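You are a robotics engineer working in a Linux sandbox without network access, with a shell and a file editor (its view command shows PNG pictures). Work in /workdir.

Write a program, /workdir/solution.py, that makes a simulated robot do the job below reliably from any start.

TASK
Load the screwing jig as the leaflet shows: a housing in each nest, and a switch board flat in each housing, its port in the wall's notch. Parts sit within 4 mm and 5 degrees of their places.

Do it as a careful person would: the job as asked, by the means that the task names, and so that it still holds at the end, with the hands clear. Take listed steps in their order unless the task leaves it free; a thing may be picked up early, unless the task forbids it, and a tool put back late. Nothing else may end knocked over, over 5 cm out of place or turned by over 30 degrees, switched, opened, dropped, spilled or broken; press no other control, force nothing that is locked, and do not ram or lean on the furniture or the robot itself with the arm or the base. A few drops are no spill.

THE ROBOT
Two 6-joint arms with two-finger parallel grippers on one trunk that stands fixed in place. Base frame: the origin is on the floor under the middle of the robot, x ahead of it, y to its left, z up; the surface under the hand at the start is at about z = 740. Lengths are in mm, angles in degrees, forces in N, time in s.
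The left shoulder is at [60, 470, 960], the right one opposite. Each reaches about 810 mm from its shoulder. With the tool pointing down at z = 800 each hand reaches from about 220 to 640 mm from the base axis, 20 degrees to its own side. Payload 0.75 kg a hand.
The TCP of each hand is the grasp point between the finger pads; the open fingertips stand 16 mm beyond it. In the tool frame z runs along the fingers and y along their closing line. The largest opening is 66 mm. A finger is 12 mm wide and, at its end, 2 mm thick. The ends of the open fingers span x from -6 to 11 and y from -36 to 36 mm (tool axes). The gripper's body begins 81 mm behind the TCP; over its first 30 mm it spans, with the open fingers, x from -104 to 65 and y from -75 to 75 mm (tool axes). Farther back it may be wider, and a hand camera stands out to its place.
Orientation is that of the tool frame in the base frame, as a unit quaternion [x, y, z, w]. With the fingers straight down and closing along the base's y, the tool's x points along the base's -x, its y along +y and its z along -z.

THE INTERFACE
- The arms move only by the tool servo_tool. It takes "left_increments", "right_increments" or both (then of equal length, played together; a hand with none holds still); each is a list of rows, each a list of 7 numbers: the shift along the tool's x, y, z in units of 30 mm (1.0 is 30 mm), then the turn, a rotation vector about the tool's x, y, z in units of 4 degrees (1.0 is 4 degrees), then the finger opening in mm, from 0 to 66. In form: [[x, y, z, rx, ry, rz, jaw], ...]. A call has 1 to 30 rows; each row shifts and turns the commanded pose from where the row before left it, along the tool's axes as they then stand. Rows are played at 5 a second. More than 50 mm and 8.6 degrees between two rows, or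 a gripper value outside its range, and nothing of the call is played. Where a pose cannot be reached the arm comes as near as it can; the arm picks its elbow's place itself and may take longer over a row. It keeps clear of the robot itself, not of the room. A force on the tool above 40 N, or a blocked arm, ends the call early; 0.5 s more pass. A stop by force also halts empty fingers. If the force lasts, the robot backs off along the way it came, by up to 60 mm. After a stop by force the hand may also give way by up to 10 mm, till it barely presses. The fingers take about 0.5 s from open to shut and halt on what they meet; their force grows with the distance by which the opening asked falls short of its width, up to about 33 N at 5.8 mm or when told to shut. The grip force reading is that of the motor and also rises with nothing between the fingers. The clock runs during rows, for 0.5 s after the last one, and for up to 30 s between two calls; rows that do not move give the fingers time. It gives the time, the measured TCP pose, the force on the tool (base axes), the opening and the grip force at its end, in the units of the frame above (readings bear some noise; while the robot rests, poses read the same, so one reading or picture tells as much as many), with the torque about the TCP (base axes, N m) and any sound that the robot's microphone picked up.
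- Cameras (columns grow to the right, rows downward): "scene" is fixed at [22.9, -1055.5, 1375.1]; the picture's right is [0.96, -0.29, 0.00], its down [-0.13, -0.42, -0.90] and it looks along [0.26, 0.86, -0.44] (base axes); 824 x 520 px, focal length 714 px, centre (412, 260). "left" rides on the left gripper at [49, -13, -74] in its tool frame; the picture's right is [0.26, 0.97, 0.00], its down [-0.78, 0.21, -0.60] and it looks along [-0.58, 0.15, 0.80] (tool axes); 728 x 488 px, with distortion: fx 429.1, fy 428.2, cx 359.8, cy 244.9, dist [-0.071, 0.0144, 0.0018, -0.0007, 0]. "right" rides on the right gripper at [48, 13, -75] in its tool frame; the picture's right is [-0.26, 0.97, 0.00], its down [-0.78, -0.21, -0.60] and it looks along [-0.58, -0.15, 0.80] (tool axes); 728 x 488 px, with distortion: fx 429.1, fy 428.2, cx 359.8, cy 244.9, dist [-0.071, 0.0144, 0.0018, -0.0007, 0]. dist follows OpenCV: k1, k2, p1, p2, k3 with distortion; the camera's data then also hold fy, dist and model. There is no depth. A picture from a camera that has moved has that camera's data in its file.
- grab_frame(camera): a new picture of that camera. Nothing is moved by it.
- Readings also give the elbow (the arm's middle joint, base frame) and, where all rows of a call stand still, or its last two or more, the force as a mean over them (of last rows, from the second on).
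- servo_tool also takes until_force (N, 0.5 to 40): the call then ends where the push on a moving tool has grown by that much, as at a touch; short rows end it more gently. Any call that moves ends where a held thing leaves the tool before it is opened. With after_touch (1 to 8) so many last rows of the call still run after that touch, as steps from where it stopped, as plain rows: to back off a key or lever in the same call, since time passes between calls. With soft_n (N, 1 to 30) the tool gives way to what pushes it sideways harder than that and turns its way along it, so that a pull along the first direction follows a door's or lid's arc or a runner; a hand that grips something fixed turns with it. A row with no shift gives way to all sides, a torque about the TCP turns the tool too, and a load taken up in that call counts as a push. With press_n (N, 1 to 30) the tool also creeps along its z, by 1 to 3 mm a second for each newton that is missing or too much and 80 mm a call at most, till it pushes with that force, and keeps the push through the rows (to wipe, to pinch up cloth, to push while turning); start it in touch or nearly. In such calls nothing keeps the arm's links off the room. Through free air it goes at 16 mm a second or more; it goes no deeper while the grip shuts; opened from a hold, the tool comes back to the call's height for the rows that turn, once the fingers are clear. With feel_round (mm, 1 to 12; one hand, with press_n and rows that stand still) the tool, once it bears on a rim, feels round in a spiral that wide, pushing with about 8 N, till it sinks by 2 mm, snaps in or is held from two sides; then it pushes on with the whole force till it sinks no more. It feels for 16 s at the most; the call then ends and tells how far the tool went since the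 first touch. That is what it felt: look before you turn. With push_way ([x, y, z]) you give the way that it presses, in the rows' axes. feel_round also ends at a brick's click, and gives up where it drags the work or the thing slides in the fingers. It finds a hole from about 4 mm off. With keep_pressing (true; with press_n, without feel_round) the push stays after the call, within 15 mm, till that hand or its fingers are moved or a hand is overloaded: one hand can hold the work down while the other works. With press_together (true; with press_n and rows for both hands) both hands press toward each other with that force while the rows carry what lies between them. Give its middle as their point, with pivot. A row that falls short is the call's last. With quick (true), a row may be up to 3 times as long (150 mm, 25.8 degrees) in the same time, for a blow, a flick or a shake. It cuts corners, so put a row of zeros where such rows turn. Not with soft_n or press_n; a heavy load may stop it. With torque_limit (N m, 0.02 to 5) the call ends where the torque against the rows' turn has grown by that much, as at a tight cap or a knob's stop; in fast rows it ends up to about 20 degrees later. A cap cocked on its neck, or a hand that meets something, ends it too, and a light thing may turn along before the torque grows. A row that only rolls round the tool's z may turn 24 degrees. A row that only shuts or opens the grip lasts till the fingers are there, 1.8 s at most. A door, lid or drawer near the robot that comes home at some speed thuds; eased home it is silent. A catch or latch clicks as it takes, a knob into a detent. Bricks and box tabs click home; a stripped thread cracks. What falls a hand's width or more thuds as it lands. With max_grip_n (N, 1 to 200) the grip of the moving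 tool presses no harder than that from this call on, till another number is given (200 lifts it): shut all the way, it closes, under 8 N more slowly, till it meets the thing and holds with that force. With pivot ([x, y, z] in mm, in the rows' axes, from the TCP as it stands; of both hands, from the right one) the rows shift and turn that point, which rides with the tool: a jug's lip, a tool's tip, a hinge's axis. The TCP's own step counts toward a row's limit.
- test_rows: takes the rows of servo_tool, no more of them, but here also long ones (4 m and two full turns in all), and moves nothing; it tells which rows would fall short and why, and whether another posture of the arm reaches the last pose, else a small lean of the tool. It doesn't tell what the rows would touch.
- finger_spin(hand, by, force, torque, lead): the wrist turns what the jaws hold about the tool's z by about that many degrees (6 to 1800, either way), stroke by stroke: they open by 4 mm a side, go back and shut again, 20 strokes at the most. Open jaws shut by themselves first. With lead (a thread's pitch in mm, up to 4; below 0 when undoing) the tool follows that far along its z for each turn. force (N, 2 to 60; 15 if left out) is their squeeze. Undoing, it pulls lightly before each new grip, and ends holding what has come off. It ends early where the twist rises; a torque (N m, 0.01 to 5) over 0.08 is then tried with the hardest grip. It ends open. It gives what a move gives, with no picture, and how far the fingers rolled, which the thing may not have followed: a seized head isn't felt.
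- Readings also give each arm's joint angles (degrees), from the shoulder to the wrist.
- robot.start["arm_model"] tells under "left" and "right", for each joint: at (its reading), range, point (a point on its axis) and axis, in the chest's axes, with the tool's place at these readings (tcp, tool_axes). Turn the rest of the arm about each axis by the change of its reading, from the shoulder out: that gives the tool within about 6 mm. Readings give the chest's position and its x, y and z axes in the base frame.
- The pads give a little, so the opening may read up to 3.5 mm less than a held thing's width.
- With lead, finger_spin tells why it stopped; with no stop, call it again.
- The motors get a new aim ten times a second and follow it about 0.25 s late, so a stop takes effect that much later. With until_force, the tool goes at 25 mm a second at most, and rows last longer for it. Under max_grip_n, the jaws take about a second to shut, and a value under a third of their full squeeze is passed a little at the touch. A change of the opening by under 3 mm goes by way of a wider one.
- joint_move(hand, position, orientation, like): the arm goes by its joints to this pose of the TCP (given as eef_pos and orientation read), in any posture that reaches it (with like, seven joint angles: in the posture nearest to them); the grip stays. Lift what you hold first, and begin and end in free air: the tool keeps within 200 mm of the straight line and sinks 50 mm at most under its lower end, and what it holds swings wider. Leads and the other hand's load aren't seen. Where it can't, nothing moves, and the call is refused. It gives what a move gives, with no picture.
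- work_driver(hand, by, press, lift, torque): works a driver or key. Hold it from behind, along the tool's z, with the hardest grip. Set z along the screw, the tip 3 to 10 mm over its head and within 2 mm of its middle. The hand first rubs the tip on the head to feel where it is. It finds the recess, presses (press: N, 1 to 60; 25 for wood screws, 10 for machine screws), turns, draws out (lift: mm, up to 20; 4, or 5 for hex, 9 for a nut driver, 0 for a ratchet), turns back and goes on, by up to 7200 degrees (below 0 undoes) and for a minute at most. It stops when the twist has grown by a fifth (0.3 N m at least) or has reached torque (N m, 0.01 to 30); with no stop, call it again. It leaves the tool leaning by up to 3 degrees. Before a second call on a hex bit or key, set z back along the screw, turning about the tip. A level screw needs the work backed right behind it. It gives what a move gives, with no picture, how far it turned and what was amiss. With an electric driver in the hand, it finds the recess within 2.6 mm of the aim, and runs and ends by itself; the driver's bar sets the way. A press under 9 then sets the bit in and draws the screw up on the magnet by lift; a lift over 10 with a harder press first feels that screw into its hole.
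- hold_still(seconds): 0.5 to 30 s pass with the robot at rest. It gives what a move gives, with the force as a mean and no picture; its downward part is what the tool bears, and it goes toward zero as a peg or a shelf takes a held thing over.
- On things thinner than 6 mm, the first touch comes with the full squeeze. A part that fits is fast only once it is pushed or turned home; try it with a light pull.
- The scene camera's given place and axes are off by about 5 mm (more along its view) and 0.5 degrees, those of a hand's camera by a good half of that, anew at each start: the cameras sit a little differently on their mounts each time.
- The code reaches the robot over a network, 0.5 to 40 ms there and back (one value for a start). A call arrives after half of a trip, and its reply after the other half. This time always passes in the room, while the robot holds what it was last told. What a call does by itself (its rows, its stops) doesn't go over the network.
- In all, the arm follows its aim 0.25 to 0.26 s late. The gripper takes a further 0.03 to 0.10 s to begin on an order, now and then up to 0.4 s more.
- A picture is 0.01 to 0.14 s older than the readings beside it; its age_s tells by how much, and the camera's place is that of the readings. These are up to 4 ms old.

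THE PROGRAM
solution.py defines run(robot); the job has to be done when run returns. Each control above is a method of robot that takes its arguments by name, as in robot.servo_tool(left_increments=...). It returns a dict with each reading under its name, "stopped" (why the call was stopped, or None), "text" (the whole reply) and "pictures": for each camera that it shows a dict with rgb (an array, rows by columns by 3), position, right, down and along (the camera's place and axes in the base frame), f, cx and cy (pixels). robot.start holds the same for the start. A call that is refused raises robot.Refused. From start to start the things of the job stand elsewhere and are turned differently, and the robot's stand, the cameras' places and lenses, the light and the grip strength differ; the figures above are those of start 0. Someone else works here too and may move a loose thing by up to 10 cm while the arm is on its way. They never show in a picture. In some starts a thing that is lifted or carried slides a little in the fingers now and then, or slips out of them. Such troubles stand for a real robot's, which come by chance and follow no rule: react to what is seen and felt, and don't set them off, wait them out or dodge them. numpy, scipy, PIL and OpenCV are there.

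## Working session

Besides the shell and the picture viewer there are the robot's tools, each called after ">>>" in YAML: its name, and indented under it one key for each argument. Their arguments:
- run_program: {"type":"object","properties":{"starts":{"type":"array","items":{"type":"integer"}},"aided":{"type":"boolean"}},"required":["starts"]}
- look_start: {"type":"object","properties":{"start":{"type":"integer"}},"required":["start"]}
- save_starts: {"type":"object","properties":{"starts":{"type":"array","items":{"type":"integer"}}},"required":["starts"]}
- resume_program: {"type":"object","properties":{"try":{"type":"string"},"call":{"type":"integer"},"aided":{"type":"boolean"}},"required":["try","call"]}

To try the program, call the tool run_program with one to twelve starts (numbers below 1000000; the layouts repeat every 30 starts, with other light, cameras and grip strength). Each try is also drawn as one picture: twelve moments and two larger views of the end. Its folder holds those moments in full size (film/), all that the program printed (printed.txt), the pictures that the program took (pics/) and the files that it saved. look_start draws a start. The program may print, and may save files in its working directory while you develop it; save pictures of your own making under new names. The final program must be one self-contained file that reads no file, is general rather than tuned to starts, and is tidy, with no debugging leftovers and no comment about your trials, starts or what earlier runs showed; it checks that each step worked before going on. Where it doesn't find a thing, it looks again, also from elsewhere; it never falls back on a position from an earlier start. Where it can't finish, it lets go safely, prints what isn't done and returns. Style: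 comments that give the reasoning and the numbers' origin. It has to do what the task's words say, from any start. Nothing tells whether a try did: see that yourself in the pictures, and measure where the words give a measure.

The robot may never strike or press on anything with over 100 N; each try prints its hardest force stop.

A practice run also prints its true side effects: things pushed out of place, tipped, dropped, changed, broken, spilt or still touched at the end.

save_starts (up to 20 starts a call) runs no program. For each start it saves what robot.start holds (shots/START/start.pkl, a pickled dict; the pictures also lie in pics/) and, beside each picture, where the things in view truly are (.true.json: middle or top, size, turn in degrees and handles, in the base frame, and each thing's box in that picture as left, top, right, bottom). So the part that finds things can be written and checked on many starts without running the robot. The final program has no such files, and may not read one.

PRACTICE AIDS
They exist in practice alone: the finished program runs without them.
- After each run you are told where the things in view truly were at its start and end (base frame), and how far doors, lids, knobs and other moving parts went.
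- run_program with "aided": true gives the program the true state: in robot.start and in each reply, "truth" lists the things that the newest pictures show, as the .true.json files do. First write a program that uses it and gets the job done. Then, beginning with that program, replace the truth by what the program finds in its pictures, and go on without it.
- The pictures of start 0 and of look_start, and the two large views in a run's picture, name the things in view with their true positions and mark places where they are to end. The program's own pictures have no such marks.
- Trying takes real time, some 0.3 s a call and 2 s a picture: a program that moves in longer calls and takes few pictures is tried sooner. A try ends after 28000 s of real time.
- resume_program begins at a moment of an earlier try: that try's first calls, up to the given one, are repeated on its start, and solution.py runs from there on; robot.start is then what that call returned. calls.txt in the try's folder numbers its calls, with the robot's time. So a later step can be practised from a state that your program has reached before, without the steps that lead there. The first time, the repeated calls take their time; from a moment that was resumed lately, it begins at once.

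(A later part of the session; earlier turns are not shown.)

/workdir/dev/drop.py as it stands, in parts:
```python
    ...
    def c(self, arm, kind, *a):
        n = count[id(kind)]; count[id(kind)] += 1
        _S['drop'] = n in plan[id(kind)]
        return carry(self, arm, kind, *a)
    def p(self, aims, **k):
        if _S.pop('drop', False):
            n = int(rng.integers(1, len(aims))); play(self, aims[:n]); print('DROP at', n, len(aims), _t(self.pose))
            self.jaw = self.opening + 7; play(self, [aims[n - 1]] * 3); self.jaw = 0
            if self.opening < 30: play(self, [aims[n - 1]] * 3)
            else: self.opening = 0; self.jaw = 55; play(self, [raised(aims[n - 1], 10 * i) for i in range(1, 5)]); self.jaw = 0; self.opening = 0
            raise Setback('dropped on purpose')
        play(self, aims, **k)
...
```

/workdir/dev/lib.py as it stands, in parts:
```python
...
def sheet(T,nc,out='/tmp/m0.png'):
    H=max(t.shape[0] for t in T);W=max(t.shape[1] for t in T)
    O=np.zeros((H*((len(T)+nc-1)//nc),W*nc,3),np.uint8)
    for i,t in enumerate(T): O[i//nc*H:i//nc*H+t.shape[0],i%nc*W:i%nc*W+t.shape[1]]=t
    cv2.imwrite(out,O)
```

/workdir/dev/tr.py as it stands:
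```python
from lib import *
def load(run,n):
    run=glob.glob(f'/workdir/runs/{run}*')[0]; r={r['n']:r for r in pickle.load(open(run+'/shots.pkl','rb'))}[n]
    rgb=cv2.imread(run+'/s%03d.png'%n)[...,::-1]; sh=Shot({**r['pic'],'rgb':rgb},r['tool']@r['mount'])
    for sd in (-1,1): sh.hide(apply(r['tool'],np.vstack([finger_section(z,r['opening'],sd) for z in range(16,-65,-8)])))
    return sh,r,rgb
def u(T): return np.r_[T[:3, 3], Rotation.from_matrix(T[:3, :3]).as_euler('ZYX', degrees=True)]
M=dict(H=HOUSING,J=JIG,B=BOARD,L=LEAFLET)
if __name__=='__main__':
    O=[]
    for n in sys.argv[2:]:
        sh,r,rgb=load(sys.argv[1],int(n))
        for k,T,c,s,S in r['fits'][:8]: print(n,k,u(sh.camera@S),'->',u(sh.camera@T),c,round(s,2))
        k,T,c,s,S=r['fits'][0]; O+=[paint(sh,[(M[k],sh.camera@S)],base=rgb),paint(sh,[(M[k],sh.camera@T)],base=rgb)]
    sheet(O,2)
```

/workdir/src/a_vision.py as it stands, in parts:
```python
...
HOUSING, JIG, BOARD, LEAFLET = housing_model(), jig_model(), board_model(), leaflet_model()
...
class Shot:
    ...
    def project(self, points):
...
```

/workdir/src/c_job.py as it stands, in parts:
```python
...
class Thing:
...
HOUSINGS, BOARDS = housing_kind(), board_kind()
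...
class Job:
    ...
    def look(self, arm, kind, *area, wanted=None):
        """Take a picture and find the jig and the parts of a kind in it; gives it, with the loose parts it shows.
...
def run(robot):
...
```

>>> run_program:
  starts: [52,1,2,3,4,6]
  aided: true

```text
start 52: the program ran to its end; ended at 888 s after 385 calls; force stops 0; side effects: none; picture: runs/023_start52/film.png
truly, at the start (base frame, mm): open fan housing middle [424.0, -9.0, 765.0], turned 10.0 degrees; switch board middle [353.0, -379.0, 755.0], turned -90.0 degrees; open fan housing middle [385.0, 205.0, 765.0], turned -151.0 degrees; switch board middle [415.0, -379.0, 755.0], turned -90.0 degrees; open fan housing middle [616.0, 211.0, 765.0], turned 82.0 degrees; switch board middle [477.0, -379.0, 755.0], turned -90.0 degrees; right spare rotor middle [416.0, 38.0, 780.0], turned to 0.0 degrees (shut 0.0, open 360.0); middle spare rotor middle [409.0, 162.0, 780.0], turned to -0.0 degrees (shut 0.0, open 360.0); left spare rotor middle [568.0, 217.0, 780.0], turned to -0.0 degrees (shut 0.0, open 360.0); leaflet middle [723.0, -103.0, 873.0], turned -73.0 degrees
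truly, at the end (base frame, mm): open fan housing middle [423.0, -262.0, 775.0], turned -90.0 degrees; switch board middle [417.0, -82.0, 782.0], turned -90.0 degrees; open fan housing middle [426.0, -171.0, 775.0], turned -90.0 degrees; switch board middle [416.0, -265.0, 782.0], turned -89.0 degrees; open fan housing middle [424.0, -79.0, 775.0], turned -90.0 degrees; switch board middle [419.0, -173.0, 782.0], turned -89.0 degrees; right spare rotor middle [471.0, -262.0, 790.0], turned to -2.1 degrees (shut 0.0, open 360.0); handle cover middle [425.0, -645.0, 749.0], turned -87.0 degrees; middle spare rotor middle [474.0, -170.0, 790.0], turned to -1.5 degrees (shut 0.0, open 360.0); round guard middle [568.0, -630.0, 754.0], turned -90.0 degrees; left spare rotor middle [473.0, -78.0, 790.0], turned to -5.8 degrees (shut 0.0, open 360.0)
truly, parts that move: right spare rotor turns from 0 (shut) to 360 (open) degrees: 0 at the start, -2.1 to 0 on the way, -2.1 at the end; middle spare rotor turns from 0 (shut) to 360 (open) degrees: -0 at the start, -1.5 to 0.4 on the way, -1.5 at the end; left spare rotor turns from 0 (shut) to 360 (open) degrees: -0 at the start, -6.1 to -0 on the way, -5.8 at the end
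  !! shift it is no longer where it was seen
    !! travel dropped on purpose
   !! carry dropped on purpose
  !! shift dropped on purpose
   !! pick it is no longer where it was seen
  !! shift it is no longer where it was seen
The jig is loaded.

start 1: the program ran to its end; ended at 675 s after 340 calls; force stops 1, the hardest at 40 N; side effects: none; picture: runs/023_start1/film.png
truly, at the start (base frame, mm): open fan housing middle [419.0, 24.0, 765.0], turned 12.0 degrees; switch board middle [303.0, -329.0, 755.0], turned -90.0 degrees; open fan housing middle [316.0, 186.0, 765.0], turned -96.0 degrees; switch board middle [365.0, -329.0, 755.0], turned -90.0 degrees; open fan housing middle [378.0, 301.0, 765.0], turned 95.0 degrees; switch board middle [427.0, -329.0, 755.0], turned -90.0 degrees; left spare rotor middle [330.0, 296.0, 780.0], turned to -0.0 degrees (shut 0.0, open 360.0); right spare rotor middle [410.0, 72.0, 780.0], turned to 0.0 degrees (shut 0.0, open 360.0); middle spare rotor middle [364.0, 181.0, 780.0], turned to -0.0 degrees (shut 0.0, open 360.0); leaflet middle [640.0, 3.0, 873.0], turned -86.0 degrees
truly, at the end (base frame, mm): open fan housing middle [375.0, -212.0, 775.0], turned -90.0 degrees; switch board middle [367.0, -31.0, 782.0], turned -90.0 degrees; open fan housing middle [373.0, -120.0, 775.0], turned -90.0 degrees; switch board middle [369.0, -214.0, 782.0], turned -90.0 degrees; open fan housing middle [373.0, -29.0, 775.0], turned -90.0 degrees; switch board middle [367.0, -123.0, 782.0], turned -90.0 degrees; handle cover middle [375.0, -595.0, 749.0], turned -87.0 degrees; right spare rotor middle [423.0, -212.0, 790.0], turned to -2.6 degrees (shut 0.0, open 360.0); round guard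 middle [518.0, -580.0, 754.0], turned -90.0 degrees; middle spare rotor middle [421.0, -120.0, 790.0], turned to 0.1 degrees (shut 0.0, open 360.0); front shell middle [451.0, -690.0, 759.0], turned -90.0 degrees
truly, parts that move: left spare rotor turns from 0 (shut) to 360 (open) degrees: -0 at the start, -1.6 to -0 on the way, -1.6 at the end; right spare rotor turns from 0 (shut) to 360 (open) degrees: 0 at the start, -2.6 to 0 on the way, -2.6 at the end; middle spare rotor turns from 0 (shut) to 360 (open) degrees: -0 at the start, -0.5 to 0.3 on the way, 0.1 at the end
  !! shift dropped on purpose
    !! travel dropped on purpose
   !! carry dropped on purpose
  !! shift dropped on purpose
   !! pick the right arm was stopped (stopped in row 1 (right hand): the force on the tool passed its limit at 40 N (the readings are from after the s
  !! shift the right arm was stopped (stopped in row 1 (right hand): the force on the tool passed its limit at 40 N (the readings are from after the s
The jig is loaded.

start 2: the program ran to its end; ended at 586 s after 290 calls; force stops 0; side effects: none; picture: runs/023_start2/film.png
truly, at the start (base frame, mm): open fan housing middle [329.0, -27.0, 765.0], turned -83.0 degrees; switch board middle [303.0, -429.0, 755.0], turned -90.0 degrees; open fan housing middle [314.0, 113.0, 765.0], turned -89.0 degrees; switch board middle [365.0, -429.0, 755.0], turned -90.0 degrees; open fan housing middle [425.0, 229.0, 765.0], turned -82.0 degrees; switch board middle [427.0, -429.0, 755.0], turned -90.0 degrees; right spare rotor middle [377.0, -21.0, 780.0], turned to 0.0 degrees (shut 0.0, open 360.0); middle spare rotor middle [362.0, 113.0, 780.0], turned to -0.0 degrees (shut 0.0, open 360.0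); left spare rotor middle [473.0, 236.0, 780.0], turned to -0.0 degrees (shut 0.0, open 360.0); leaflet middle [623.0, -197.0, 873.0], turned -91.0 degrees
truly, at the end (base frame, mm): open fan housing middle [375.0, -312.0, 775.0], turned -90.0 degrees; switch board middle [367.0, -130.0, 782.0], turned -91.0 degrees; open fan housing middle [373.0, -220.0, 775.0], turned -90.0 degrees; switch board middle [368.0, -315.0, 782.0], turned -90.0 degrees; open fan housing middle [373.0, -128.0, 775.0], turned -90.0 degrees; switch board middle [367.0, -223.0, 782.0], turned -90.0 degrees; right spare rotor middle [423.0, -312.0, 790.0], turned to 0.1 degrees (shut 0.0, open 360.0); middle spare rotor middle [422.0, -220.0, 790.0], turned to -1.0 degrees (shut 0.0, open 360.0); handle cover middle [375.0, -695.0, 749.0], turned -87.0 degrees; left spare rotor middle [422.0, -128.0, 790.0], turned to 1.2 degrees (shut 0.0, open 360.0); leaflet middle [623.0, -197.0, 873.0], turned -91.0 degrees
truly, parts that move: right spare rotor turns from 0 (shut) to 360 (open) degrees: 0 at the start, -0.5 to 0.1 on the way, 0.1 at the end; middle spare rotor turns from 0 (shut) to 360 (open) degrees: -0 at the start, -1.3 to -0 on the way, -1 at the end; left spare rotor turns from 0 (shut) to 360 (open) degrees: -0 at the start, -0 to 1.3 on the way, 1.2 at the end
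    !! travel dropped on purpose
   !! carry dropped on purpose
  !! shift dropped on purpose
    !! travel dropped on purpose
   !! carry dropped on purpose
  !! shift dropped on purpose
The jig is loaded.

start 3: the program did not end by itself; ended at 21150 s after 2375 calls; force stops 0; side effects: none; picture: runs/023_start3/film.png
truly, at the start (base frame, mm): open fan housing middle [463.0, 31.0, 765.0], turned 36.0 degrees; switch board middle [353.0, -329.0, 755.0], turned -90.0 degrees; open fan housing middle [426.0, 185.0, 765.0], turned -90.0 degrees; switch board middle [415.0, -329.0, 755.0], turned -90.0 degrees; open fan housing middle [510.0, 314.0, 765.0], turned -86.0 degrees; switch board middle [477.0, -329.0, 755.0], turned -90.0 degrees; middle spare rotor middle [475.0, 186.0, 780.0], turned to -0.0 degrees (shut 0.0, open 360.0); left spare rotor middle [559.0, 318.0, 780.0], turned to -0.0 degrees (shut 0.0, open 360.0); right spare rotor middle [434.0, 71.0, 780.0], turned to 0.0 degrees (shut 0.0, open 360.0); leaflet middle [730.0, 37.0, 873.0], turned -93.0 degrees
truly, at the end (base frame, mm): open fan housing middle [426.0, -212.0, 775.0], turned -90.0 degrees; switch board middle [361.0, -295.0, 747.0], turned 90.0 degrees; open fan housing middle [425.0, -120.0, 775.0], turned -90.0 degrees; switch board middle [419.0, -215.0, 782.0], turned -91.0 degrees; open fan housing middle [423.0, -28.0, 775.0], turned -90.0 degrees; switch board middle [439.0, -211.0, 794.0], turned -88.0 degrees; right spare rotor middle [475.0, -212.0, 790.0], turned to 0.3 degrees (shut 0.0, open 360.0); middle spare rotor middle [474.0, -120.0, 790.0], turned to -0.4 degrees (shut 0.0, open 360.0); left spare rotor middle [472.0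, -28.0, 790.0], turned to -2.2 degrees (shut 0.0, open 360.0); handle cover middle [425.0, -595.0, 749.0], turned -87.0 degrees
truly, parts that move: middle spare rotor turns from 0 (shut) to 360 (open) degrees: -0 at the start, -0.6 to -0 on the way, -0.4 at the end; left spare rotor turns from 0 (shut) to 360 (open) degrees: -0 at the start, -2.2 to -0 on the way, -2.2 at the end; right spare rotor turns from 0 (shut) to 360 (open) degrees: 0 at the start, -0.1 to 1 on the way, 0.3 at the end

start 4: the program ran to its end; ended at 10676 s after 1328 calls; force stops 0; side effects: none; picture: runs/023_start4/film.png
truly, at the start (base frame, mm): open fan housing middle [351.0, 25.0, 765.0], turned -13.0 degrees; switch board middle [253.0, -329.0, 755.0], turned -90.0 degrees; open fan housing middle [300.0, 188.0, 765.0], turned -83.0 degrees; switch board middle [315.0, -329.0, 755.0], turned -90.0 degrees; open fan housing middle [402.0, 297.0, 765.0], turned -95.0 degrees; switch board middle [377.0, -329.0, 755.0], turned -90.0 degrees; middle spare rotor middle [348.0, 194.0, 780.0], turned to -0.0 degrees (shut 0.0, open 360.0); right spare rotor middle [362.0, 72.0, 780.0], turned to -0.0 degrees (shut 0.0, open 360.0); left spare rotor middle [451.0, 293.0, 780.0], turned to -0.0 degrees (shut 0.0, open 360.0); leaflet middle [555.0, -3.0, 873.0], turned -97.0 degrees
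truly, at the end (base frame, mm): open fan housing middle [324.0, -212.0, 775.0], turned -90.0 degrees; switch board middle [317.0, -123.0, 782.0], turned -90.0 degrees; open fan housing middle [324.0, -121.0, 775.0], turned -90.0 degrees; switch board middle [318.0, -215.0, 782.0], turned -90.0 degrees; open fan housing middle [324.0, -28.0, 775.0], turned -90.0 degrees; handle cover middle [325.0, -595.0, 749.0], turned -87.0 degrees; right spare rotor middle [372.0, -212.0, 790.0], turned to -0.5 degrees (shut 0.0, open 360.0); round guard middle [468.0, -580.0, 754.0], turned -90.0 degrees; middle spare rotor middle [373.0, -121.0, 790.0], turned to -1.4 degrees (shut 0.0, open 360.0); front shell middle [401.0, -690.0, 759.0], turned -90.0 degrees; left spare rotor middle [372.0, -28.0, 790.0], turned to -0.3 degrees (shut 0.0, open 360.0)
truly, parts that move: middle spare rotor turns from 0 (shut) to 360 (open) degrees: -0 at the start, -1.4 to 0.6 on the way, -1.4 at the end; right spare rotor turns from 0 (shut) to 360 (open) degrees: -0 at the start, -0.5 to -0 on the way, -0.5 at the end; left spare rotor turns from 0 (shut) to 360 (open) degrees: -0 at the start, -0.5 to -0 on the way, -0.3 at the end
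   !! pick it is no longer where it was seen
  !! shift it is no longer where it was seen
  !! shift none is to be found
  !! shift none is to be found
  !! shift none is to be found
  !! shift none is to be found
Not done (nests counted from the right): board in nest 3

start 6: the program ran to its end; ended at 5755 s after 868 calls; force stops 0; side effects: none; picture: runs/023_start6/film.png
truly, at the start (base frame, mm): open fan housing middle [422.0, -54.0, 765.0], turned -62.0 degrees; switch board middle [253.0, -379.0, 755.0], turned -90.0 degrees; open fan housing middle [294.0, 118.0, 765.0], turned -60.0 degrees; switch board middle [315.0, -379.0, 755.0], turned -90.0 degrees; open fan housing middle [548.0, 240.0, 765.0], turned 126.0 degrees; switch board middle [377.0, -379.0, 755.0], turned -90.0 degrees; right spare rotor middle [465.0, -31.0, 780.0], turned to 0.0 degrees (shut 0.0, open 360.0); middle spare rotor middle [336.0, 142.0, 780.0], turned to -0.0 degrees (shut 0.0, open 360.0); leaflet middle [661.0, -225.0, 873.0], turned -81.0 degrees; left spare rotor middle [508.0, 212.0, 780.0], turned to -0.0 degrees (shut 0.0, open 360.0)
truly, at the end (base frame, mm): open fan housing middle [325.0, -262.0, 775.0], turned -90.0 degrees; switch board middle [319.0, -173.0, 782.0], turned -89.0 degrees; open fan housing middle [326.0, -170.0, 775.0], turned -90.0 degrees; switch board middle [318.0, -265.0, 782.0], turned -90.0 degrees; open fan housing middle [324.0, -78.0, 775.0], turned -90.0 degrees; switch board middle [352.0, -300.0, 766.0], turned -80.0 degrees; right spare rotor middle [373.0, -262.0, 790.0], turned to 4.2 degrees (shut 0.0, open 360.0); handle cover middle [325.0, -645.0, 749.0], turned -87.0 degrees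; middle spare rotor middle [374.0, -170.0, 790.0], turned to -0.5 degrees (shut 0.0, open 360.0); round guard middle [468.0, -630.0, 754.0], turned -90.0 degrees; left spare rotor middle [372.0, -78.0, 790.0], turned to -0.2 degrees (shut 0.0, open 360.0); front shell middle [401.0, -740.0, 759.0], turned -90.0 degrees; leaflet middle [661.0, -225.0, 873.0], turned -81.0 degrees
truly, parts that move: right spare rotor turns from 0 (shut) to 360 (open) degrees: 0 at the start, -0.2 to 4.2 on the way, 4.2 at the end; middle spare rotor turns from 0 (shut) to 360 (open) degrees: -0 at the start, -0.6 to -0 on the way, -0.5 at the end; left spare rotor turns from 0 (shut) to 360 (open) degrees: -0 at the start, -0.4 to 0.7 on the way, -0.2 at the end
  !! shift no grip reaches it
  !! shift no grip reaches it
  !! shift no grip reaches it
  !! shift no grip reaches it
  !! shift no grip reaches it
  !! shift no grip reaches it
Not done (nests counted from the right): board in nest 3
```

```bash
cd /workdir; for s in 52 1 2 4 6; do echo "== $s"; grep 'DROP\|^Nest' runs/023_start$s/log.txt | cut -c1-100 | uniq -c | head -14; done; ls runs/023_start3 | head -5; ls runs/023_start3 | wc -l; du -sh runs; df -h /workdir | tail -1
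```

```text
== 52
      1 Nest 2, housing: it is no longer where it was seen.
      1 DROP at 27 32 [ 408.3 -149.7  821.6    1.9   -9.1    0.4]
      1 Nest 2, housing: dropped on purpose.
      1 Nest 3, housing: the right arm was stopped (stopped in row 24 (right hand): the held thing left the 
      1 DROP at 11 19 [ 406.8 -297.9  829.1   84.9    0.6    0.2]
      1 Nest 1, board: dropped on purpose.
      1 Nest 1, board: the right arm was stopped (stopped in row 21 (right hand): the held thing left the to
      2 Nest 1, board: it is no longer where it was seen.
      1 DROP at 2 59 [ 403.5 -344.2  783.9  -76.9   17.7    8.3]
      1 Nest 1, board: dropped on purpose.
      1 Nest 1, board: it is no longer where it was seen.
== 1
      1 DROP at 11 22 [328.  -41.2 816.7  21.3  -9.5  -0.3]
      1 Nest 2, housing: dropped on purpose.
      1 Nest 3, housing: it is no longer where it was seen.
      1 DROP at 15 20 [ 357.7 -232.   828.7   90.7    0.3   -0. ]
      1 Nest 1, board: dropped on purpose.
      1 DROP at 10 32 [ 393.9 -268.2  812.4   89.5   -0.    -0.2]
      1 Nest 2, board: dropped on purpose.
      1 Nest 3, board: the right arm was stopped (stopped in row 1 (right hand): the force on the tool passe
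== 2
      1 DROP at 28 32 [ 355.7 -284.1  820.    -1.6   -0.     0.3]
      1 Nest 1, housing: dropped on purpose.
      1 Nest 2, housing: it is no longer where it was seen.
      1 DROP at 10 20 [ 359.8 -358.8  816.9   88.2    0.3    0. ]
      1 Nest 1, board: dropped on purpose.
      1 DROP at 2 30 [ 421.2 -413.2  782.    88.2   -0.2    0.1]
      1 Nest 2, board: dropped on purpose.
== 4
      1 DROP at 13 22 [324.4 -51.8 819.8  24.7 -10.   -0. ]
      1 Nest 2, housing: dropped on purpose.
      1 DROP at 2 21 [ 310.  -311.8  781.1   90.7    0.4    0.5]
      1 Nest 1, board: dropped on purpose.
      1 DROP at 21 28 [ 323.2 -153.   829.    90.8    0.3    0.2]
      1 Nest 2, board: dropped on purpose.
      1 Nest 3, board: it is no longer where it was seen.
     24 Nest 3, board: none is to be found.
      1 Nest 3, board: it is no longer where it was seen.
      4 Nest 3, board: none is to be found.
== 6
      1 DROP at 17 26 [ 338.9 -187.7  819.4   15.9   -0.2    0.1]
      1 Nest 1, housing: dropped on purpose.
      1 DROP at 1 21 [ 312.1 -360.7  779.3   95.6    1.3   -0.8]
      1 Nest 1, board: dropped on purpose.
      1 DROP at 15 29 [ 341.9 -264.6  831.8   96.     1.    -0.1]
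      1 Nest 2, board: dropped on purpose.
      9 Nest 2, board: it is no longer where it was seen.
     10 Nest 3, board: it is no longer where it was seen.
     20 Nest 3, board: no grip reaches it.
calls.txt
film
film.png
pics
printed.txt
1067
5.0G	runs
/dev/vda        252G  6.7G   75G   9% /
```

```bash
cd /workdir/dev; grep -n 'DROP\|^Nest' ../runs/023_start4/log.txt | head -8; awk '/DROP at 21 28/{f=1} f' ../runs/023_start4/log.txt | grep -v '  ~' | cut -c1-170 | head -40; python3 - <<'E'
import sys; sys.path.insert(0,'.')
from lib import *
O=[]
for s in (3,4,6):
    fs=sorted(glob.glob(f'/workdir/runs/023_start{s}/film/*')); print(fs[-3:])
E
```

```text
240:DROP at 13 22 [324.4 -51.8 819.8  24.7 -10.   -0. ]
246:Nest 2, housing: dropped on purpose.
587:DROP at 2 21 [ 310.  -311.8  781.1   90.7    0.4    0.5]
593:Nest 1, board: dropped on purpose.
808:DROP at 21 28 [ 323.2 -153.   829.    90.8    0.3    0.2]
814:Nest 2, board: dropped on purpose.
1410:Nest 3, board: it is no longer where it was seen.
1688:Nest 3, board: none is to be found.
DROP at 21 28 [ 323.2 -153.   829.    90.8    0.3    0.2]
     . c220 t426 r3 [ 324.2 -151.8  828.9   90.7    0.4    0.1] r417 F [-2.4, -4.3, 2.3] w 16.1  
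     . c221 t427 r3 [ 324.3 -152.3  828.9   90.5    0.6    0.1] r417 F [-4.4, -6.8, 0.7] w 0.0  
    !! travel dropped on purpose
   !! carry dropped on purpose
  !! shift dropped on purpose
Nest 2, board: dropped on purpose.
  > recover board 1
   . c222 t428 r2 [ 324.6 -151.4  828.9   90.5    0.4    0.1] r417 F [-1.8, -2.9, 1.3] w 7.9  
   . c223 t430 r5 [ 326.8 -148.7  867.6   90.2   -0.1   -0.5] err [2.2 2.7 2.6] r426 F [-0.2, -0.4, -5.0] w 7.9  
   > missed right board B[ 330.2 -167.8  815.     1.4    0.    -0.2]
     > travel right [ 269.7 -194.9  936.    24.1   -0.     0. ] 66 20 12
      . c224 t433 r12 [ 270.7 -195.5  936.6   24.5   -0.     0.1] err [ 1.  -0.6  0.6] r385 F [6.6, 6.4, 0.4] w 65.5  
     > look right board [ 330.2 -167.8] 200
      # shot 75 c225 right askew [ 0.1  1.9 -0. ] sunk 2.3
      < see_jig True
     < look (shot75, ())
     > travel right [ 348.8 -241.8  936.   104.1   -0.     0. ] 66 20 12
      . c226 t449 r14 [ 347.  -240.5  934.1  103.5    0.2    0.5] err [-1.8  1.3 -1.9] r407 F [-6.5, -5.3, -2.0] w 65.5  
     > look right board [ 330.2 -167.8] 200
      # shot 76 c227 right askew [0.4 1.9 0. ] sunk 6.7
      < see_jig True
     < look (shot76, ())
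     > travel right [ 287.4 -104.7  936.   -55.9   -0.     0. ] 66 20 12
      . c229 t471 r43 [ 288.1 -105.4  936.4  -55.6   -0.2    0.1] err [ 0.7 -0.7  0.4] r466 F [-4.1, -9.2, -1.5] w 65.5  
     > look right board [ 330.2 -167.8] 200
      # shot 77 c230 right askew [1.  1.9 0. ] sunk 5.9
      < see_jig True
     < look (shot77, (B[ 254.2 -317.3  755.7   -0.2   -0.2   -1.1]))
     > travel right [ 233.4 -227.6  936.    24.1   -0.     0. ] 66 20 12
      . c231 t487 r14 [ 233.9 -228.4  937.4   23.7   -0.5    0.3] err [ 0.5 -0.8  1.4] r345 F [3.6, 7.7, 0.4] w 65.5  
     > look right board [ 330.2 -167.8] 200
      # shot 78 c232 right askew [ 0.1  2.1 -0. ] sunk 6.8
      < see_jig True
     < look (shot78, (B[ 253.6 -322.1  756.1    0.2    0.4    0.6]))
     > travel right [ 305.  -102.4  936.    24.1   -0.     0. ] 66 20 12
      . c233 t503 r11 [ 304.2 -103.1  934.1   24.2    0.4   -0.1] err [-0.8 -0.7 -1.9] r475 F [-4.4, -9.3, -2.5] w 65.5  
     > look right board [ 330.2 -167.8] 200
      # shot 79 c234 right askew [0.3 1.7 0. ] sunk 7.0
      < see_jig True
['/workdir/runs/023_start3/film/09_16928s.png', '/workdir/runs/023_start3/film/10_18779s.png', '/workdir/runs/023_start3/film/11_21150s.png']
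['/workdir/runs/023_start4/film/09_7323s.png', '/workdir/runs/023_start4/film/10_9030s.png', '/workdir/runs/023_start4/film/11_10676s.png']
['/workdir/runs/023_start6/film/09_4242s.png', '/workdir/runs/023_start6/film/10_4955s.png', '/workdir/runs/023_start6/film/11_5755s.png']
```

```bash
cd /workdir/dev; grep -n 'DROP' ../runs/023_start6/log.txt; awk '/DROP at 15 29/{f=1} f' ../runs/023_start6/log.txt | grep '# shot' | head -3; ls ../runs/023_start3/pics | sed -n '150,154p;1000,1002p'; ls ../runs/023_start3 | tail -3; python3 - <<'E'
import cv2,numpy as np
def up(f): return cv2.imread(f)[::-1,::-1]
O=[up('/workdir/runs/023_start4/s%03d.png'%n) for n in (75,76)]+[up('/workdir/runs/023_start3/s%03d.png'%n) for n in (200,201)]
cv2.imwrite('/tmp/m0.png',np.vstack([np.hstack(O[:2]),np.hstack(O[2:])]))
E
```

```text
93:DROP at 17 26 [ 338.9 -187.7  819.4   15.9   -0.2    0.1]
568:DROP at 1 21 [ 312.1 -360.7  779.3   95.6    1.3   -0.8]
745:DROP at 15 29 [ 341.9 -264.6  831.8   96.     1.    -0.1]
      # shot 74 c229 right askew [-2.4 -0.1  0. ] sunk 3.8
      # shot 75 c231 right askew [-1.7  0.3  0. ] sunk 8.6
      # shot 76 c233 right askew [-2.   0.6  0. ] sunk 7.1
1088_right.png
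108_right.json
108_right.png
1090_right.json
1090_right.png
1968_right.png
1970_right.json
1970_right.png
s998.png
s999.png
solution.py
```

View /tmp/m0.png

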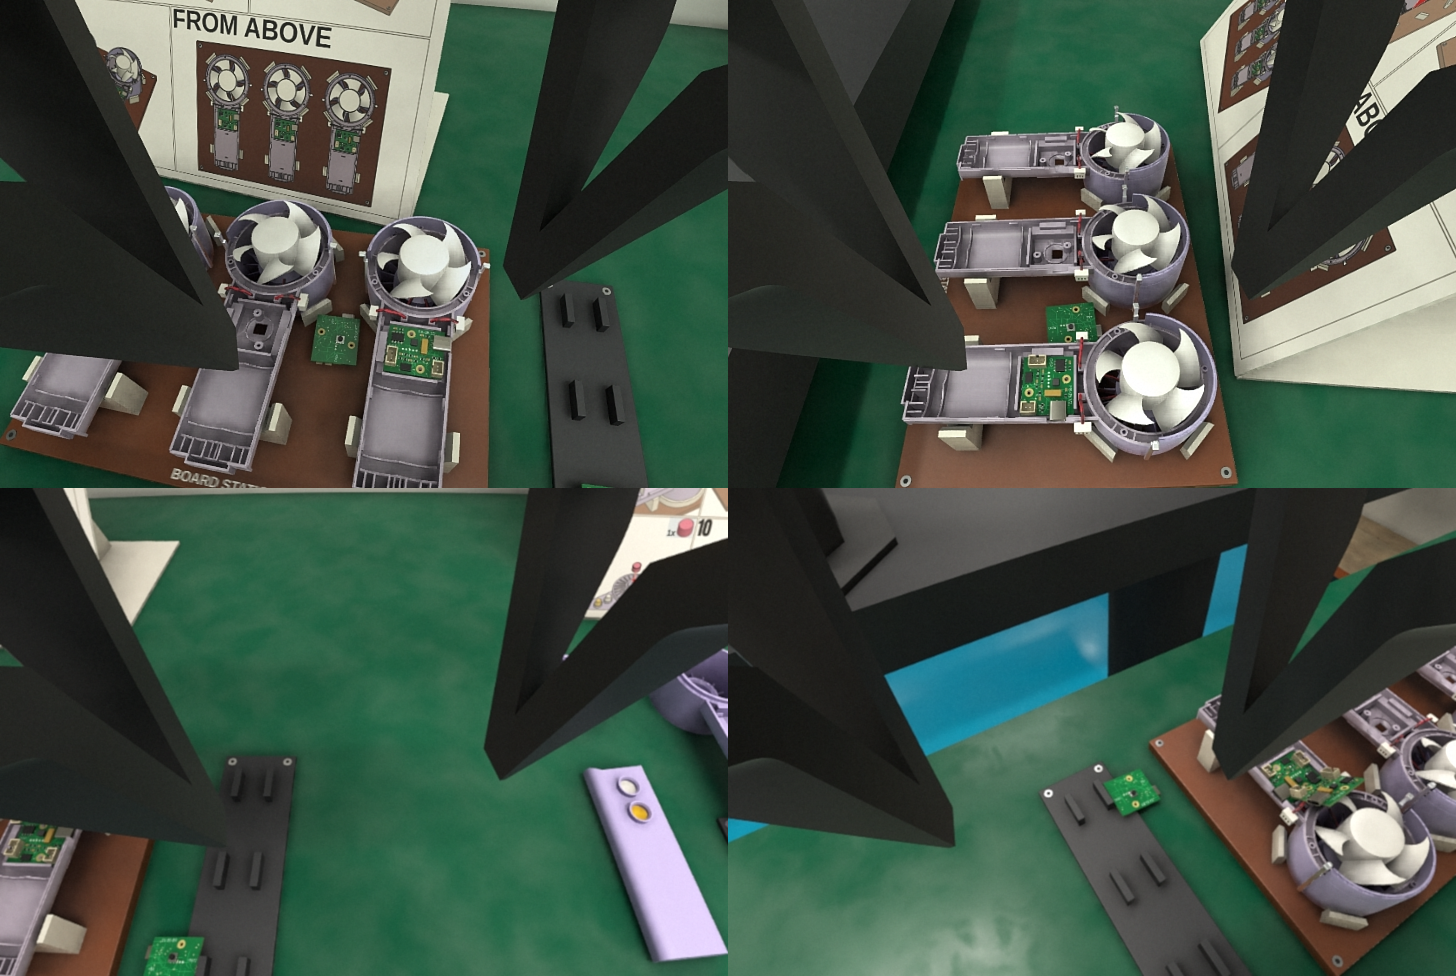

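```bash
cd /workdir/dev; cat > t11.py <<'E'
from tr import *
import cProfile,pstats
class A:
    def level(s,T,h): return np.eye(4)
def job(run,n):
    sh,r,rgb=load(run,n); J=Job.__new__(Job); J.leaflet=None
    f=max([f for f in r['fits'] if f[0]=='J'],key=lambda f:f[3]); J.jig=Thing(JIG,sh.camera@f[1])
    J.loose={HOUSINGS:[],BOARDS:[]}; J.placed={HOUSINGS:{0,1,2},BOARDS:set()}
    a=A(); a.shoot=lambda:sh; a.clock=0; return J,a,sh
if __name__=='__main__':
    J,a,sh=job('023_start4',75)
    cProfile.run("print([u(p.pose) for p in J.look(a,BOARDS,(330,-168),200)[1]])",'/tmp/p')
    pstats.Stats('/tmp/p').sort_stats('cumtime').print_stats(14)
E
python3 t11.py | cut -c1-150 | grep -v '^$'
```

```text
[array([ 316.7 , -211.33,  786.14,    0.39,    0.13,    0.4 ])]
Wed Dec 23 18:35:19 2026    /tmp/p
         1118855 function calls (1118817 primitive calls) in 9.720 seconds
   Ordered by: cumulative time
   List reduced from 297 to 14 due to restriction <14>
   ncalls  tottime  percall  cumtime  percall filename:lineno(function)
        1    0.000    0.000    9.720    9.720 {built-in method builtins.exec}
        1    0.000    0.000    9.719    9.719 <string>:1(<module>)
        1    0.000    0.000    9.719    9.719 <string>:879(look)
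        8    0.010    0.001    9.557    1.195 <string>:794(candidates)
       41    0.001    0.000    4.855    0.118 <string>:381(fit)
       48    1.569    0.033    4.851    0.101 <string>:396(scan)
      117    0.137    0.001    4.846    0.041 <string>:355(track)
      726    0.165    0.000    4.126    0.006 <string>:317(edges)
    35783    1.527    0.000    2.892    0.000 <string>:125(crossings)
    88620    1.927    0.000    1.927    0.000 {method 'reduce' of 'numpy.ufunc' objects}
      819    0.177    0.000    0.823    0.001 <string>:135(visible)
    33504    0.017    0.000    0.687    0.000 {method 'max' of 'numpy.ndarray' objects}
```

```bash
cd /workdir/dev; awk '/DROP at 15 29/{f=1} f' ../runs/023_start6/log.txt | grep -v '~ [JH]' | cut -c1-150 | sed -n '9,62p'; grep -n -B12 'force on the tool' ../runs/023_start1/log.txt | head -16 | cut -c1-170
```

```text
   . c226 t442 r2 [ 341.5 -263.1  831.9   95.7    0.7    0. ] r354 F [-3.6, -2.0, 1.5] w 8.1  
   . c227 t443 r4 [ 344.2 -261.3  867.5   95.9    0.5   -0.6] err [2.7 1.8 2.5] r364 F [-0.2, -0.6, -4.6] w 8.1  
   > missed right board B[ 349.  -278.7  816.6    6.4   -0.6   -0.9]
     > travel right [ 285.6 -297.8  936.    16.7   -0.     0. ] 66 20 12
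      . c228 t449 r23 [ 287.3 -296.1  935.7   17.3   -0.5    0.1] err [ 1.7  1.7 -0.3] r332 F [7.0, 3.7, -0.8] w 65.5  
     > look right board [ 349.  -278.7] 200
      # shot 74 c229 right askew [-2.4 -0.1  0. ] sunk 3.8
      < see_jig True
        ~ B fit[ 310.9 -257.3  781.7    5.6    0.3   -0. ] n343 0.88 sd[0.41 0.19 1.17 0.94 0.98 0.33]
        ~ B fit[ 334.6 -242.3  772.6  126.    -0.5   -0.5] n18 0.61 sd[0.84 3.48 6.69 2.5  2.5  3.15]
     < look (shot74, ())
     > travel right [ 358.  -354.4  936.    96.7   -0.    -0. ] 66 20 12
      . c230 t463 r14 [ 356.8 -354.6  934.1   95.8    0.1    0.7] err [-1.2 -0.2 -1.9] r366 F [-6.3, -2.9, -2.3] w 65.5  
     > look right board [ 349.  -278.7] 200
      # shot 75 c231 right askew [-1.7  0.3  0. ] sunk 8.6
      < see_jig True
        ~ B fit[ 340.2 -270.   731.4 -170.7    0.2    0.6] n105 0.46 sd[0.24 2.25 4.99 2.37 2.33 1.44]
        ~ B fit[ 352.4 -283.9  753.3  -95.7   -0.    -0. ] n82 0.49 sd[2.19 0.46 5.41 2.39 2.49 1.8 ]
        ~ B fit[ 340.9 -267.7  750.4  -95.9   -0.     0. ] n19 0.53 sd[3.12 1.21 6.77 2.49 2.5  3.84]
        ~ B fit[ 342.8 -255.5  723.7  -95.7   -0.     0. ] n13 0.69 sd[3.17 1.27 6.76 2.5  2.5  3.89]
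        ~ B fit[ 342.3 -273.7  763.7  -95.9   -0.    -0. ] n20 0.60 sd[3.11 1.19 6.76 2.48 2.5  3.52]
        ~ B fit[ 340.2 -270.   731.6 -170.7    0.3    0.5] n104 0.45 sd[0.24 2.26 5.03 2.37 2.34 1.47]
        ~ B fit[ 354.3 -275.9  750.  -174.5   -0.1    0. ] n17 0.65 sd[0.83 2.94 6.93 2.5  2.49 3.56]
        ~ B fit[ 355.4 -286.8  776.3 -174.7    0.3    0.1] n107 0.46 sd[0.49 2.05 4.78 2.41 2.36 2.32]
        ~ B fit[ 354.  -270.4  736.6 -175.    -0.1   -0. ] n20 0.65 sd[0.84 2.93 6.93 2.5  2.49 3.6 ]
        ~ B fit[ 308.4 -269.9  782.2    6.2    0.3   -0.9] n308 0.89 sd[0.14 0.73 1.18 0.91 0.96 0.32]
        ~ B fit[ 308.4 -270.   782.2    6.2    0.3   -0.9] n308 0.90 sd[0.15 0.73 1.18 0.9  0.95 0.32]
        ~ B fit[ 343.2 -273.6  763.8  -93.2    0.2   -0.4] n19 0.53 sd[3.13 0.88 6.81 2.49 2.5  3.76]
        ~ B fit[ 344.4 -181.   784.6   43.2    0.2   -0.3] n42 0.45 sd[2.92 3.65 4.53 1.95 2.45 1.78]
     < look (shot75, ())
     > travel right [ 314.7 -210.5  936.   -63.3   -0.     0. ] 66 20 12
      . c232 t482 r24 [ 315.  -210.7  935.6  -62.7   -0.1    0.2] err [ 0.3 -0.2 -0.4] r400 F [-5.1, -7.5, -1.9] w 65.5  
     > look right board [ 349.  -278.7] 200
      # shot 76 c233 right askew [-2.   0.6  0. ] sunk 7.1
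      < see_jig True
        ~ B fit[ 269.4 -371.3  759.4    6.    -0.5   -2.4] n332 0.69 sd[0.45 1.53 2.05 1.19 1.27 0.56]
        ~ B fit[ 270.2 -366.3  765.5    6.5   -2.3   -1.6] n324 0.68 sd[0.58 1.75 2.27 1.15 1.23 0.58]
        ~ B fit[ 268.9 -374.8  755.2    5.8   -0.3   -4.7] n332 0.68 sd[0.52 1.71 2.49 1.32 1.4  0.64]
        ~ B fit[ 269.9 -368.5  762.8    6.3   -1.6   -2.4] n329 0.67 sd[0.5  1.51 2.02 1.13 1.22 0.55]
        ~ B fit[ 269.3 -372.3  758.3    6.    -0.6   -3.7] n332 0.70 sd[0.48 1.56 2.19 1.23 1.31 0.59]
        ~ B fit[ 354.1 -282.6  749.6   48.3    0.    -0. ] n31 0.61 sd[1.92 3.16 6.23 2.49 2.49 3.73]
        ~ B fit[ 351.5 -275.7  762.1   48.7    0.1    0. ] n27 0.48 sd[1.95 3.28 6.35 2.49 2.49 3.73]
        ~ B fit[ 354.9 -290.6  737.5   48.2   -0.    -0.1] n39 0.46 sd[1.87 3.22 6.33 2.49 2.46 3.82]
        ~ B fit[ 270.3 -365.7  766.1    6.4   -2.1   -0.8] n322 0.68 sd[0.58 1.79 2.26 1.15 1.21 0.58]
        ~ B fit[ 270.7 -363.3  769.1    7.1   -3.7   -0.3] n317 0.69 sd[0.74 1.99 2.46 1.15 1.21 0.59]
        ~ B fit[ 269.3 -372.4  758.1    6.1   -1.1   -3.4] n332 0.70 sd[0.51 1.61 2.24 1.23 1.31 0.6 ]
        ~ B fit[ 270.2 -366.5  765.2    6.5   -2.6   -1.4] n324 0.69 sd[0.6  1.75 2.26 1.14 1.22 0.58]
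        ~ B fit[ 269.6 -370.5  760.4    6.2   -1.5   -2.8] n332 0.69 sd[0.5  1.56 2.12 1.17 1.26 0.57]
        ~ B fit[ 320.  -256.4  783.1    6.1    0.4    1.7] n355 0.88 sd[0.07 0.49 1.06 0.98 1.04 0.32]
     < look (shot76, (B[ 269.4 -371.3  759.4    6.    -0.5   -2.4]))
     > travel right [ 233.5 -320.8  936.    16.7   -0.     0. ] 66 20 12
      . c234 t502 r14 [ 235.5 -321.   938.3   16.    -0.4    0. ] err [ 2.  -0.2  2.3] r291 F [3.8, 4.8, 0.5] w 65.5  
     > look right board [ 349.  -278.7] 200
      # shot 77 c235 right askew [-1.7  0.3  0. ] sunk 7.5
960-    < look (shot90, (B[ 302.4 -330.1  756.1   -0.7    0.1    0. ]))
961-    > travel right [ 297.  -314.9  804.4   89.3   -0.     0.1] 16
962-     . c280 t584 r6 [ 294.4 -318.   804.9   89.4    0.1    0.5] err [-2.6 -3.1  0.4] r289 F [1.0, -0.1, 3.6] w 16.0  
963-    . c281 t585 r3 [ 296.5 -315.7  784.7   89.4    0.1    0.3] err [-0.5 -0.8 -0.8] r289 F [-0.7, -2.5, 4.6] w 16.0  
964-    # shot 91 c282 right askew [-0.1 -1.6  0. ] sunk 3.0
965-      ~ B fit[ 302.6 -330.8  755.2   -0.9   -0.3   -0.5] n319 0.92 sd[0.04 0.06 0.19 0.45 0.42 0.13]
966-    . c283 t586 r1 [ 298.4 -314.2  781.1   89.1    0.3   -0.5] err [1.3 1.1 1.5] r289 F [1.8, 0.0, 3.1] w 16.0  
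967-    . c284 t587 r1 [ 297.5 -314.7  779.3   89.1    0.3   -0.5] err [ 0.4  0.6 -0.3] r288 F [1.0, 0.0, 3.8] w 16.0  
968-    . c285 t588 r2 [ 296.7 -315.5  773.    89.     0.6   -0.2] err [-0.4 -0.2  0.6] r288 F [0.2, -0.1, 3.0] w 16.0  
969-    # shot 92 c286 right askew [-0.1 -1.6  0. ] sunk 3.0
970-      ~ B fit[ 302.8 -331.3  754.6   -1.    -0.2   -0.4] n302 0.92 sd[0.04 0.06 0.16 0.42 0.39 0.13]
971-    . c287 t589 r3 [ 296.1 -315.9  768.8   89.     0.7    0.1] err [-1.3 -0.  -1.4] r288 F [-0.9, 0.8, 3.3] w 15.8  
972:    . c288 t590 r2 [ 297.3 -315.6  769.6   89.     0.6   -0.2] r288 F [-2.6, -0.9, 2.5] w 9.0 stopped in row 1 (right hand): the force on the tool passed its limit at
973:   !! pick the right arm was stopped (stopped in row 1 (right hand): the force on the tool passed its limit at 40 N (the readings are from after the stop); the comman
974:  !! shift the right arm was stopped (stopped in row 1 (right hand): the force on the tool passed its limit at 40 N (the readings are from after the stop); the comman
975:Nest 3, board: the right arm was stopped (stopped in row 1 (right hand): the force on the tool passed its limit at 40 N (the readings are from after the stop); the co
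```

```bash
cd /workdir/dev; python3 - <<'E'
from tr import *
O=[]
for n in (74,75,76,78):
    sh,r,rgb=load('023_start6',n); c=sh.project(np.array([[348.,-290,766]]))[0].astype(int); c=np.clip(c,(70,70),(658,418))
    O.append(cv2.resize(np.ascontiguousarray(rgb[c[1]-70:c[1]+70,c[0]-70:c[0]+70,::-1][::-1,::-1]),None,fx=2.5,fy=2.5,interpolation=cv2.INTER_CUBIC))
sheet(O,4)
E
awk '/DROP at 15 29/{f=1} f' ../runs/023_start6/log.txt | grep '< look.*B\[\|< plan\|> pick' | cut -c1-140 | sed -n '3,16p'
```

```text
      < look (shot81, (B[ 275.7 -367.   759.2    6.3    0.2   -1.2]))
      < look (shot84, (B[ 317.4 -260.2  780.4    6.4    0.4    0.1], B[ 267.7 -376.7  756.6    6.8   -0.    -0.1]))
   < plan (right, 1, None)
   > pick right board B[ 317.4 -260.2  780.4    6.4    0.4    0.1] 1
      < look (shot87, (B[ 259.  -370.2  755.8    6.3    0.8    0.7]))
      < look (shot89, (B[ 267.9 -367.4  761.8    6.     0.3   -1.2]))
      < look (shot90, (B[ 249.6 -368.8  757.5    6.6    2.8    1.5]))
       < look (shot94, (B[ 276.3 -366.3  759.6    6.3    0.2   -1.2]))
       < look (shot97, (B[ 317.4 -260.6  780.5    6.4    0.3    0.4], B[ 267.7 -377.8  755.1    6.5   -0.1   -0.7]))
   < plan (right, 5, None)
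   > pick right board B[ 317.4 -260.6  780.5    6.4    0.3    0.4] 5
      < look (shot100, (B[ 259.  -369.9  756.     6.3    0.7    0.6]))
      < look (shot102, (B[ 268.1 -367.2  761.     6.3   -0.7   -1.8]))
      < look (shot103, (B[ 250.4 -369.3  756.1    6.5    2.1    1.3]))
```

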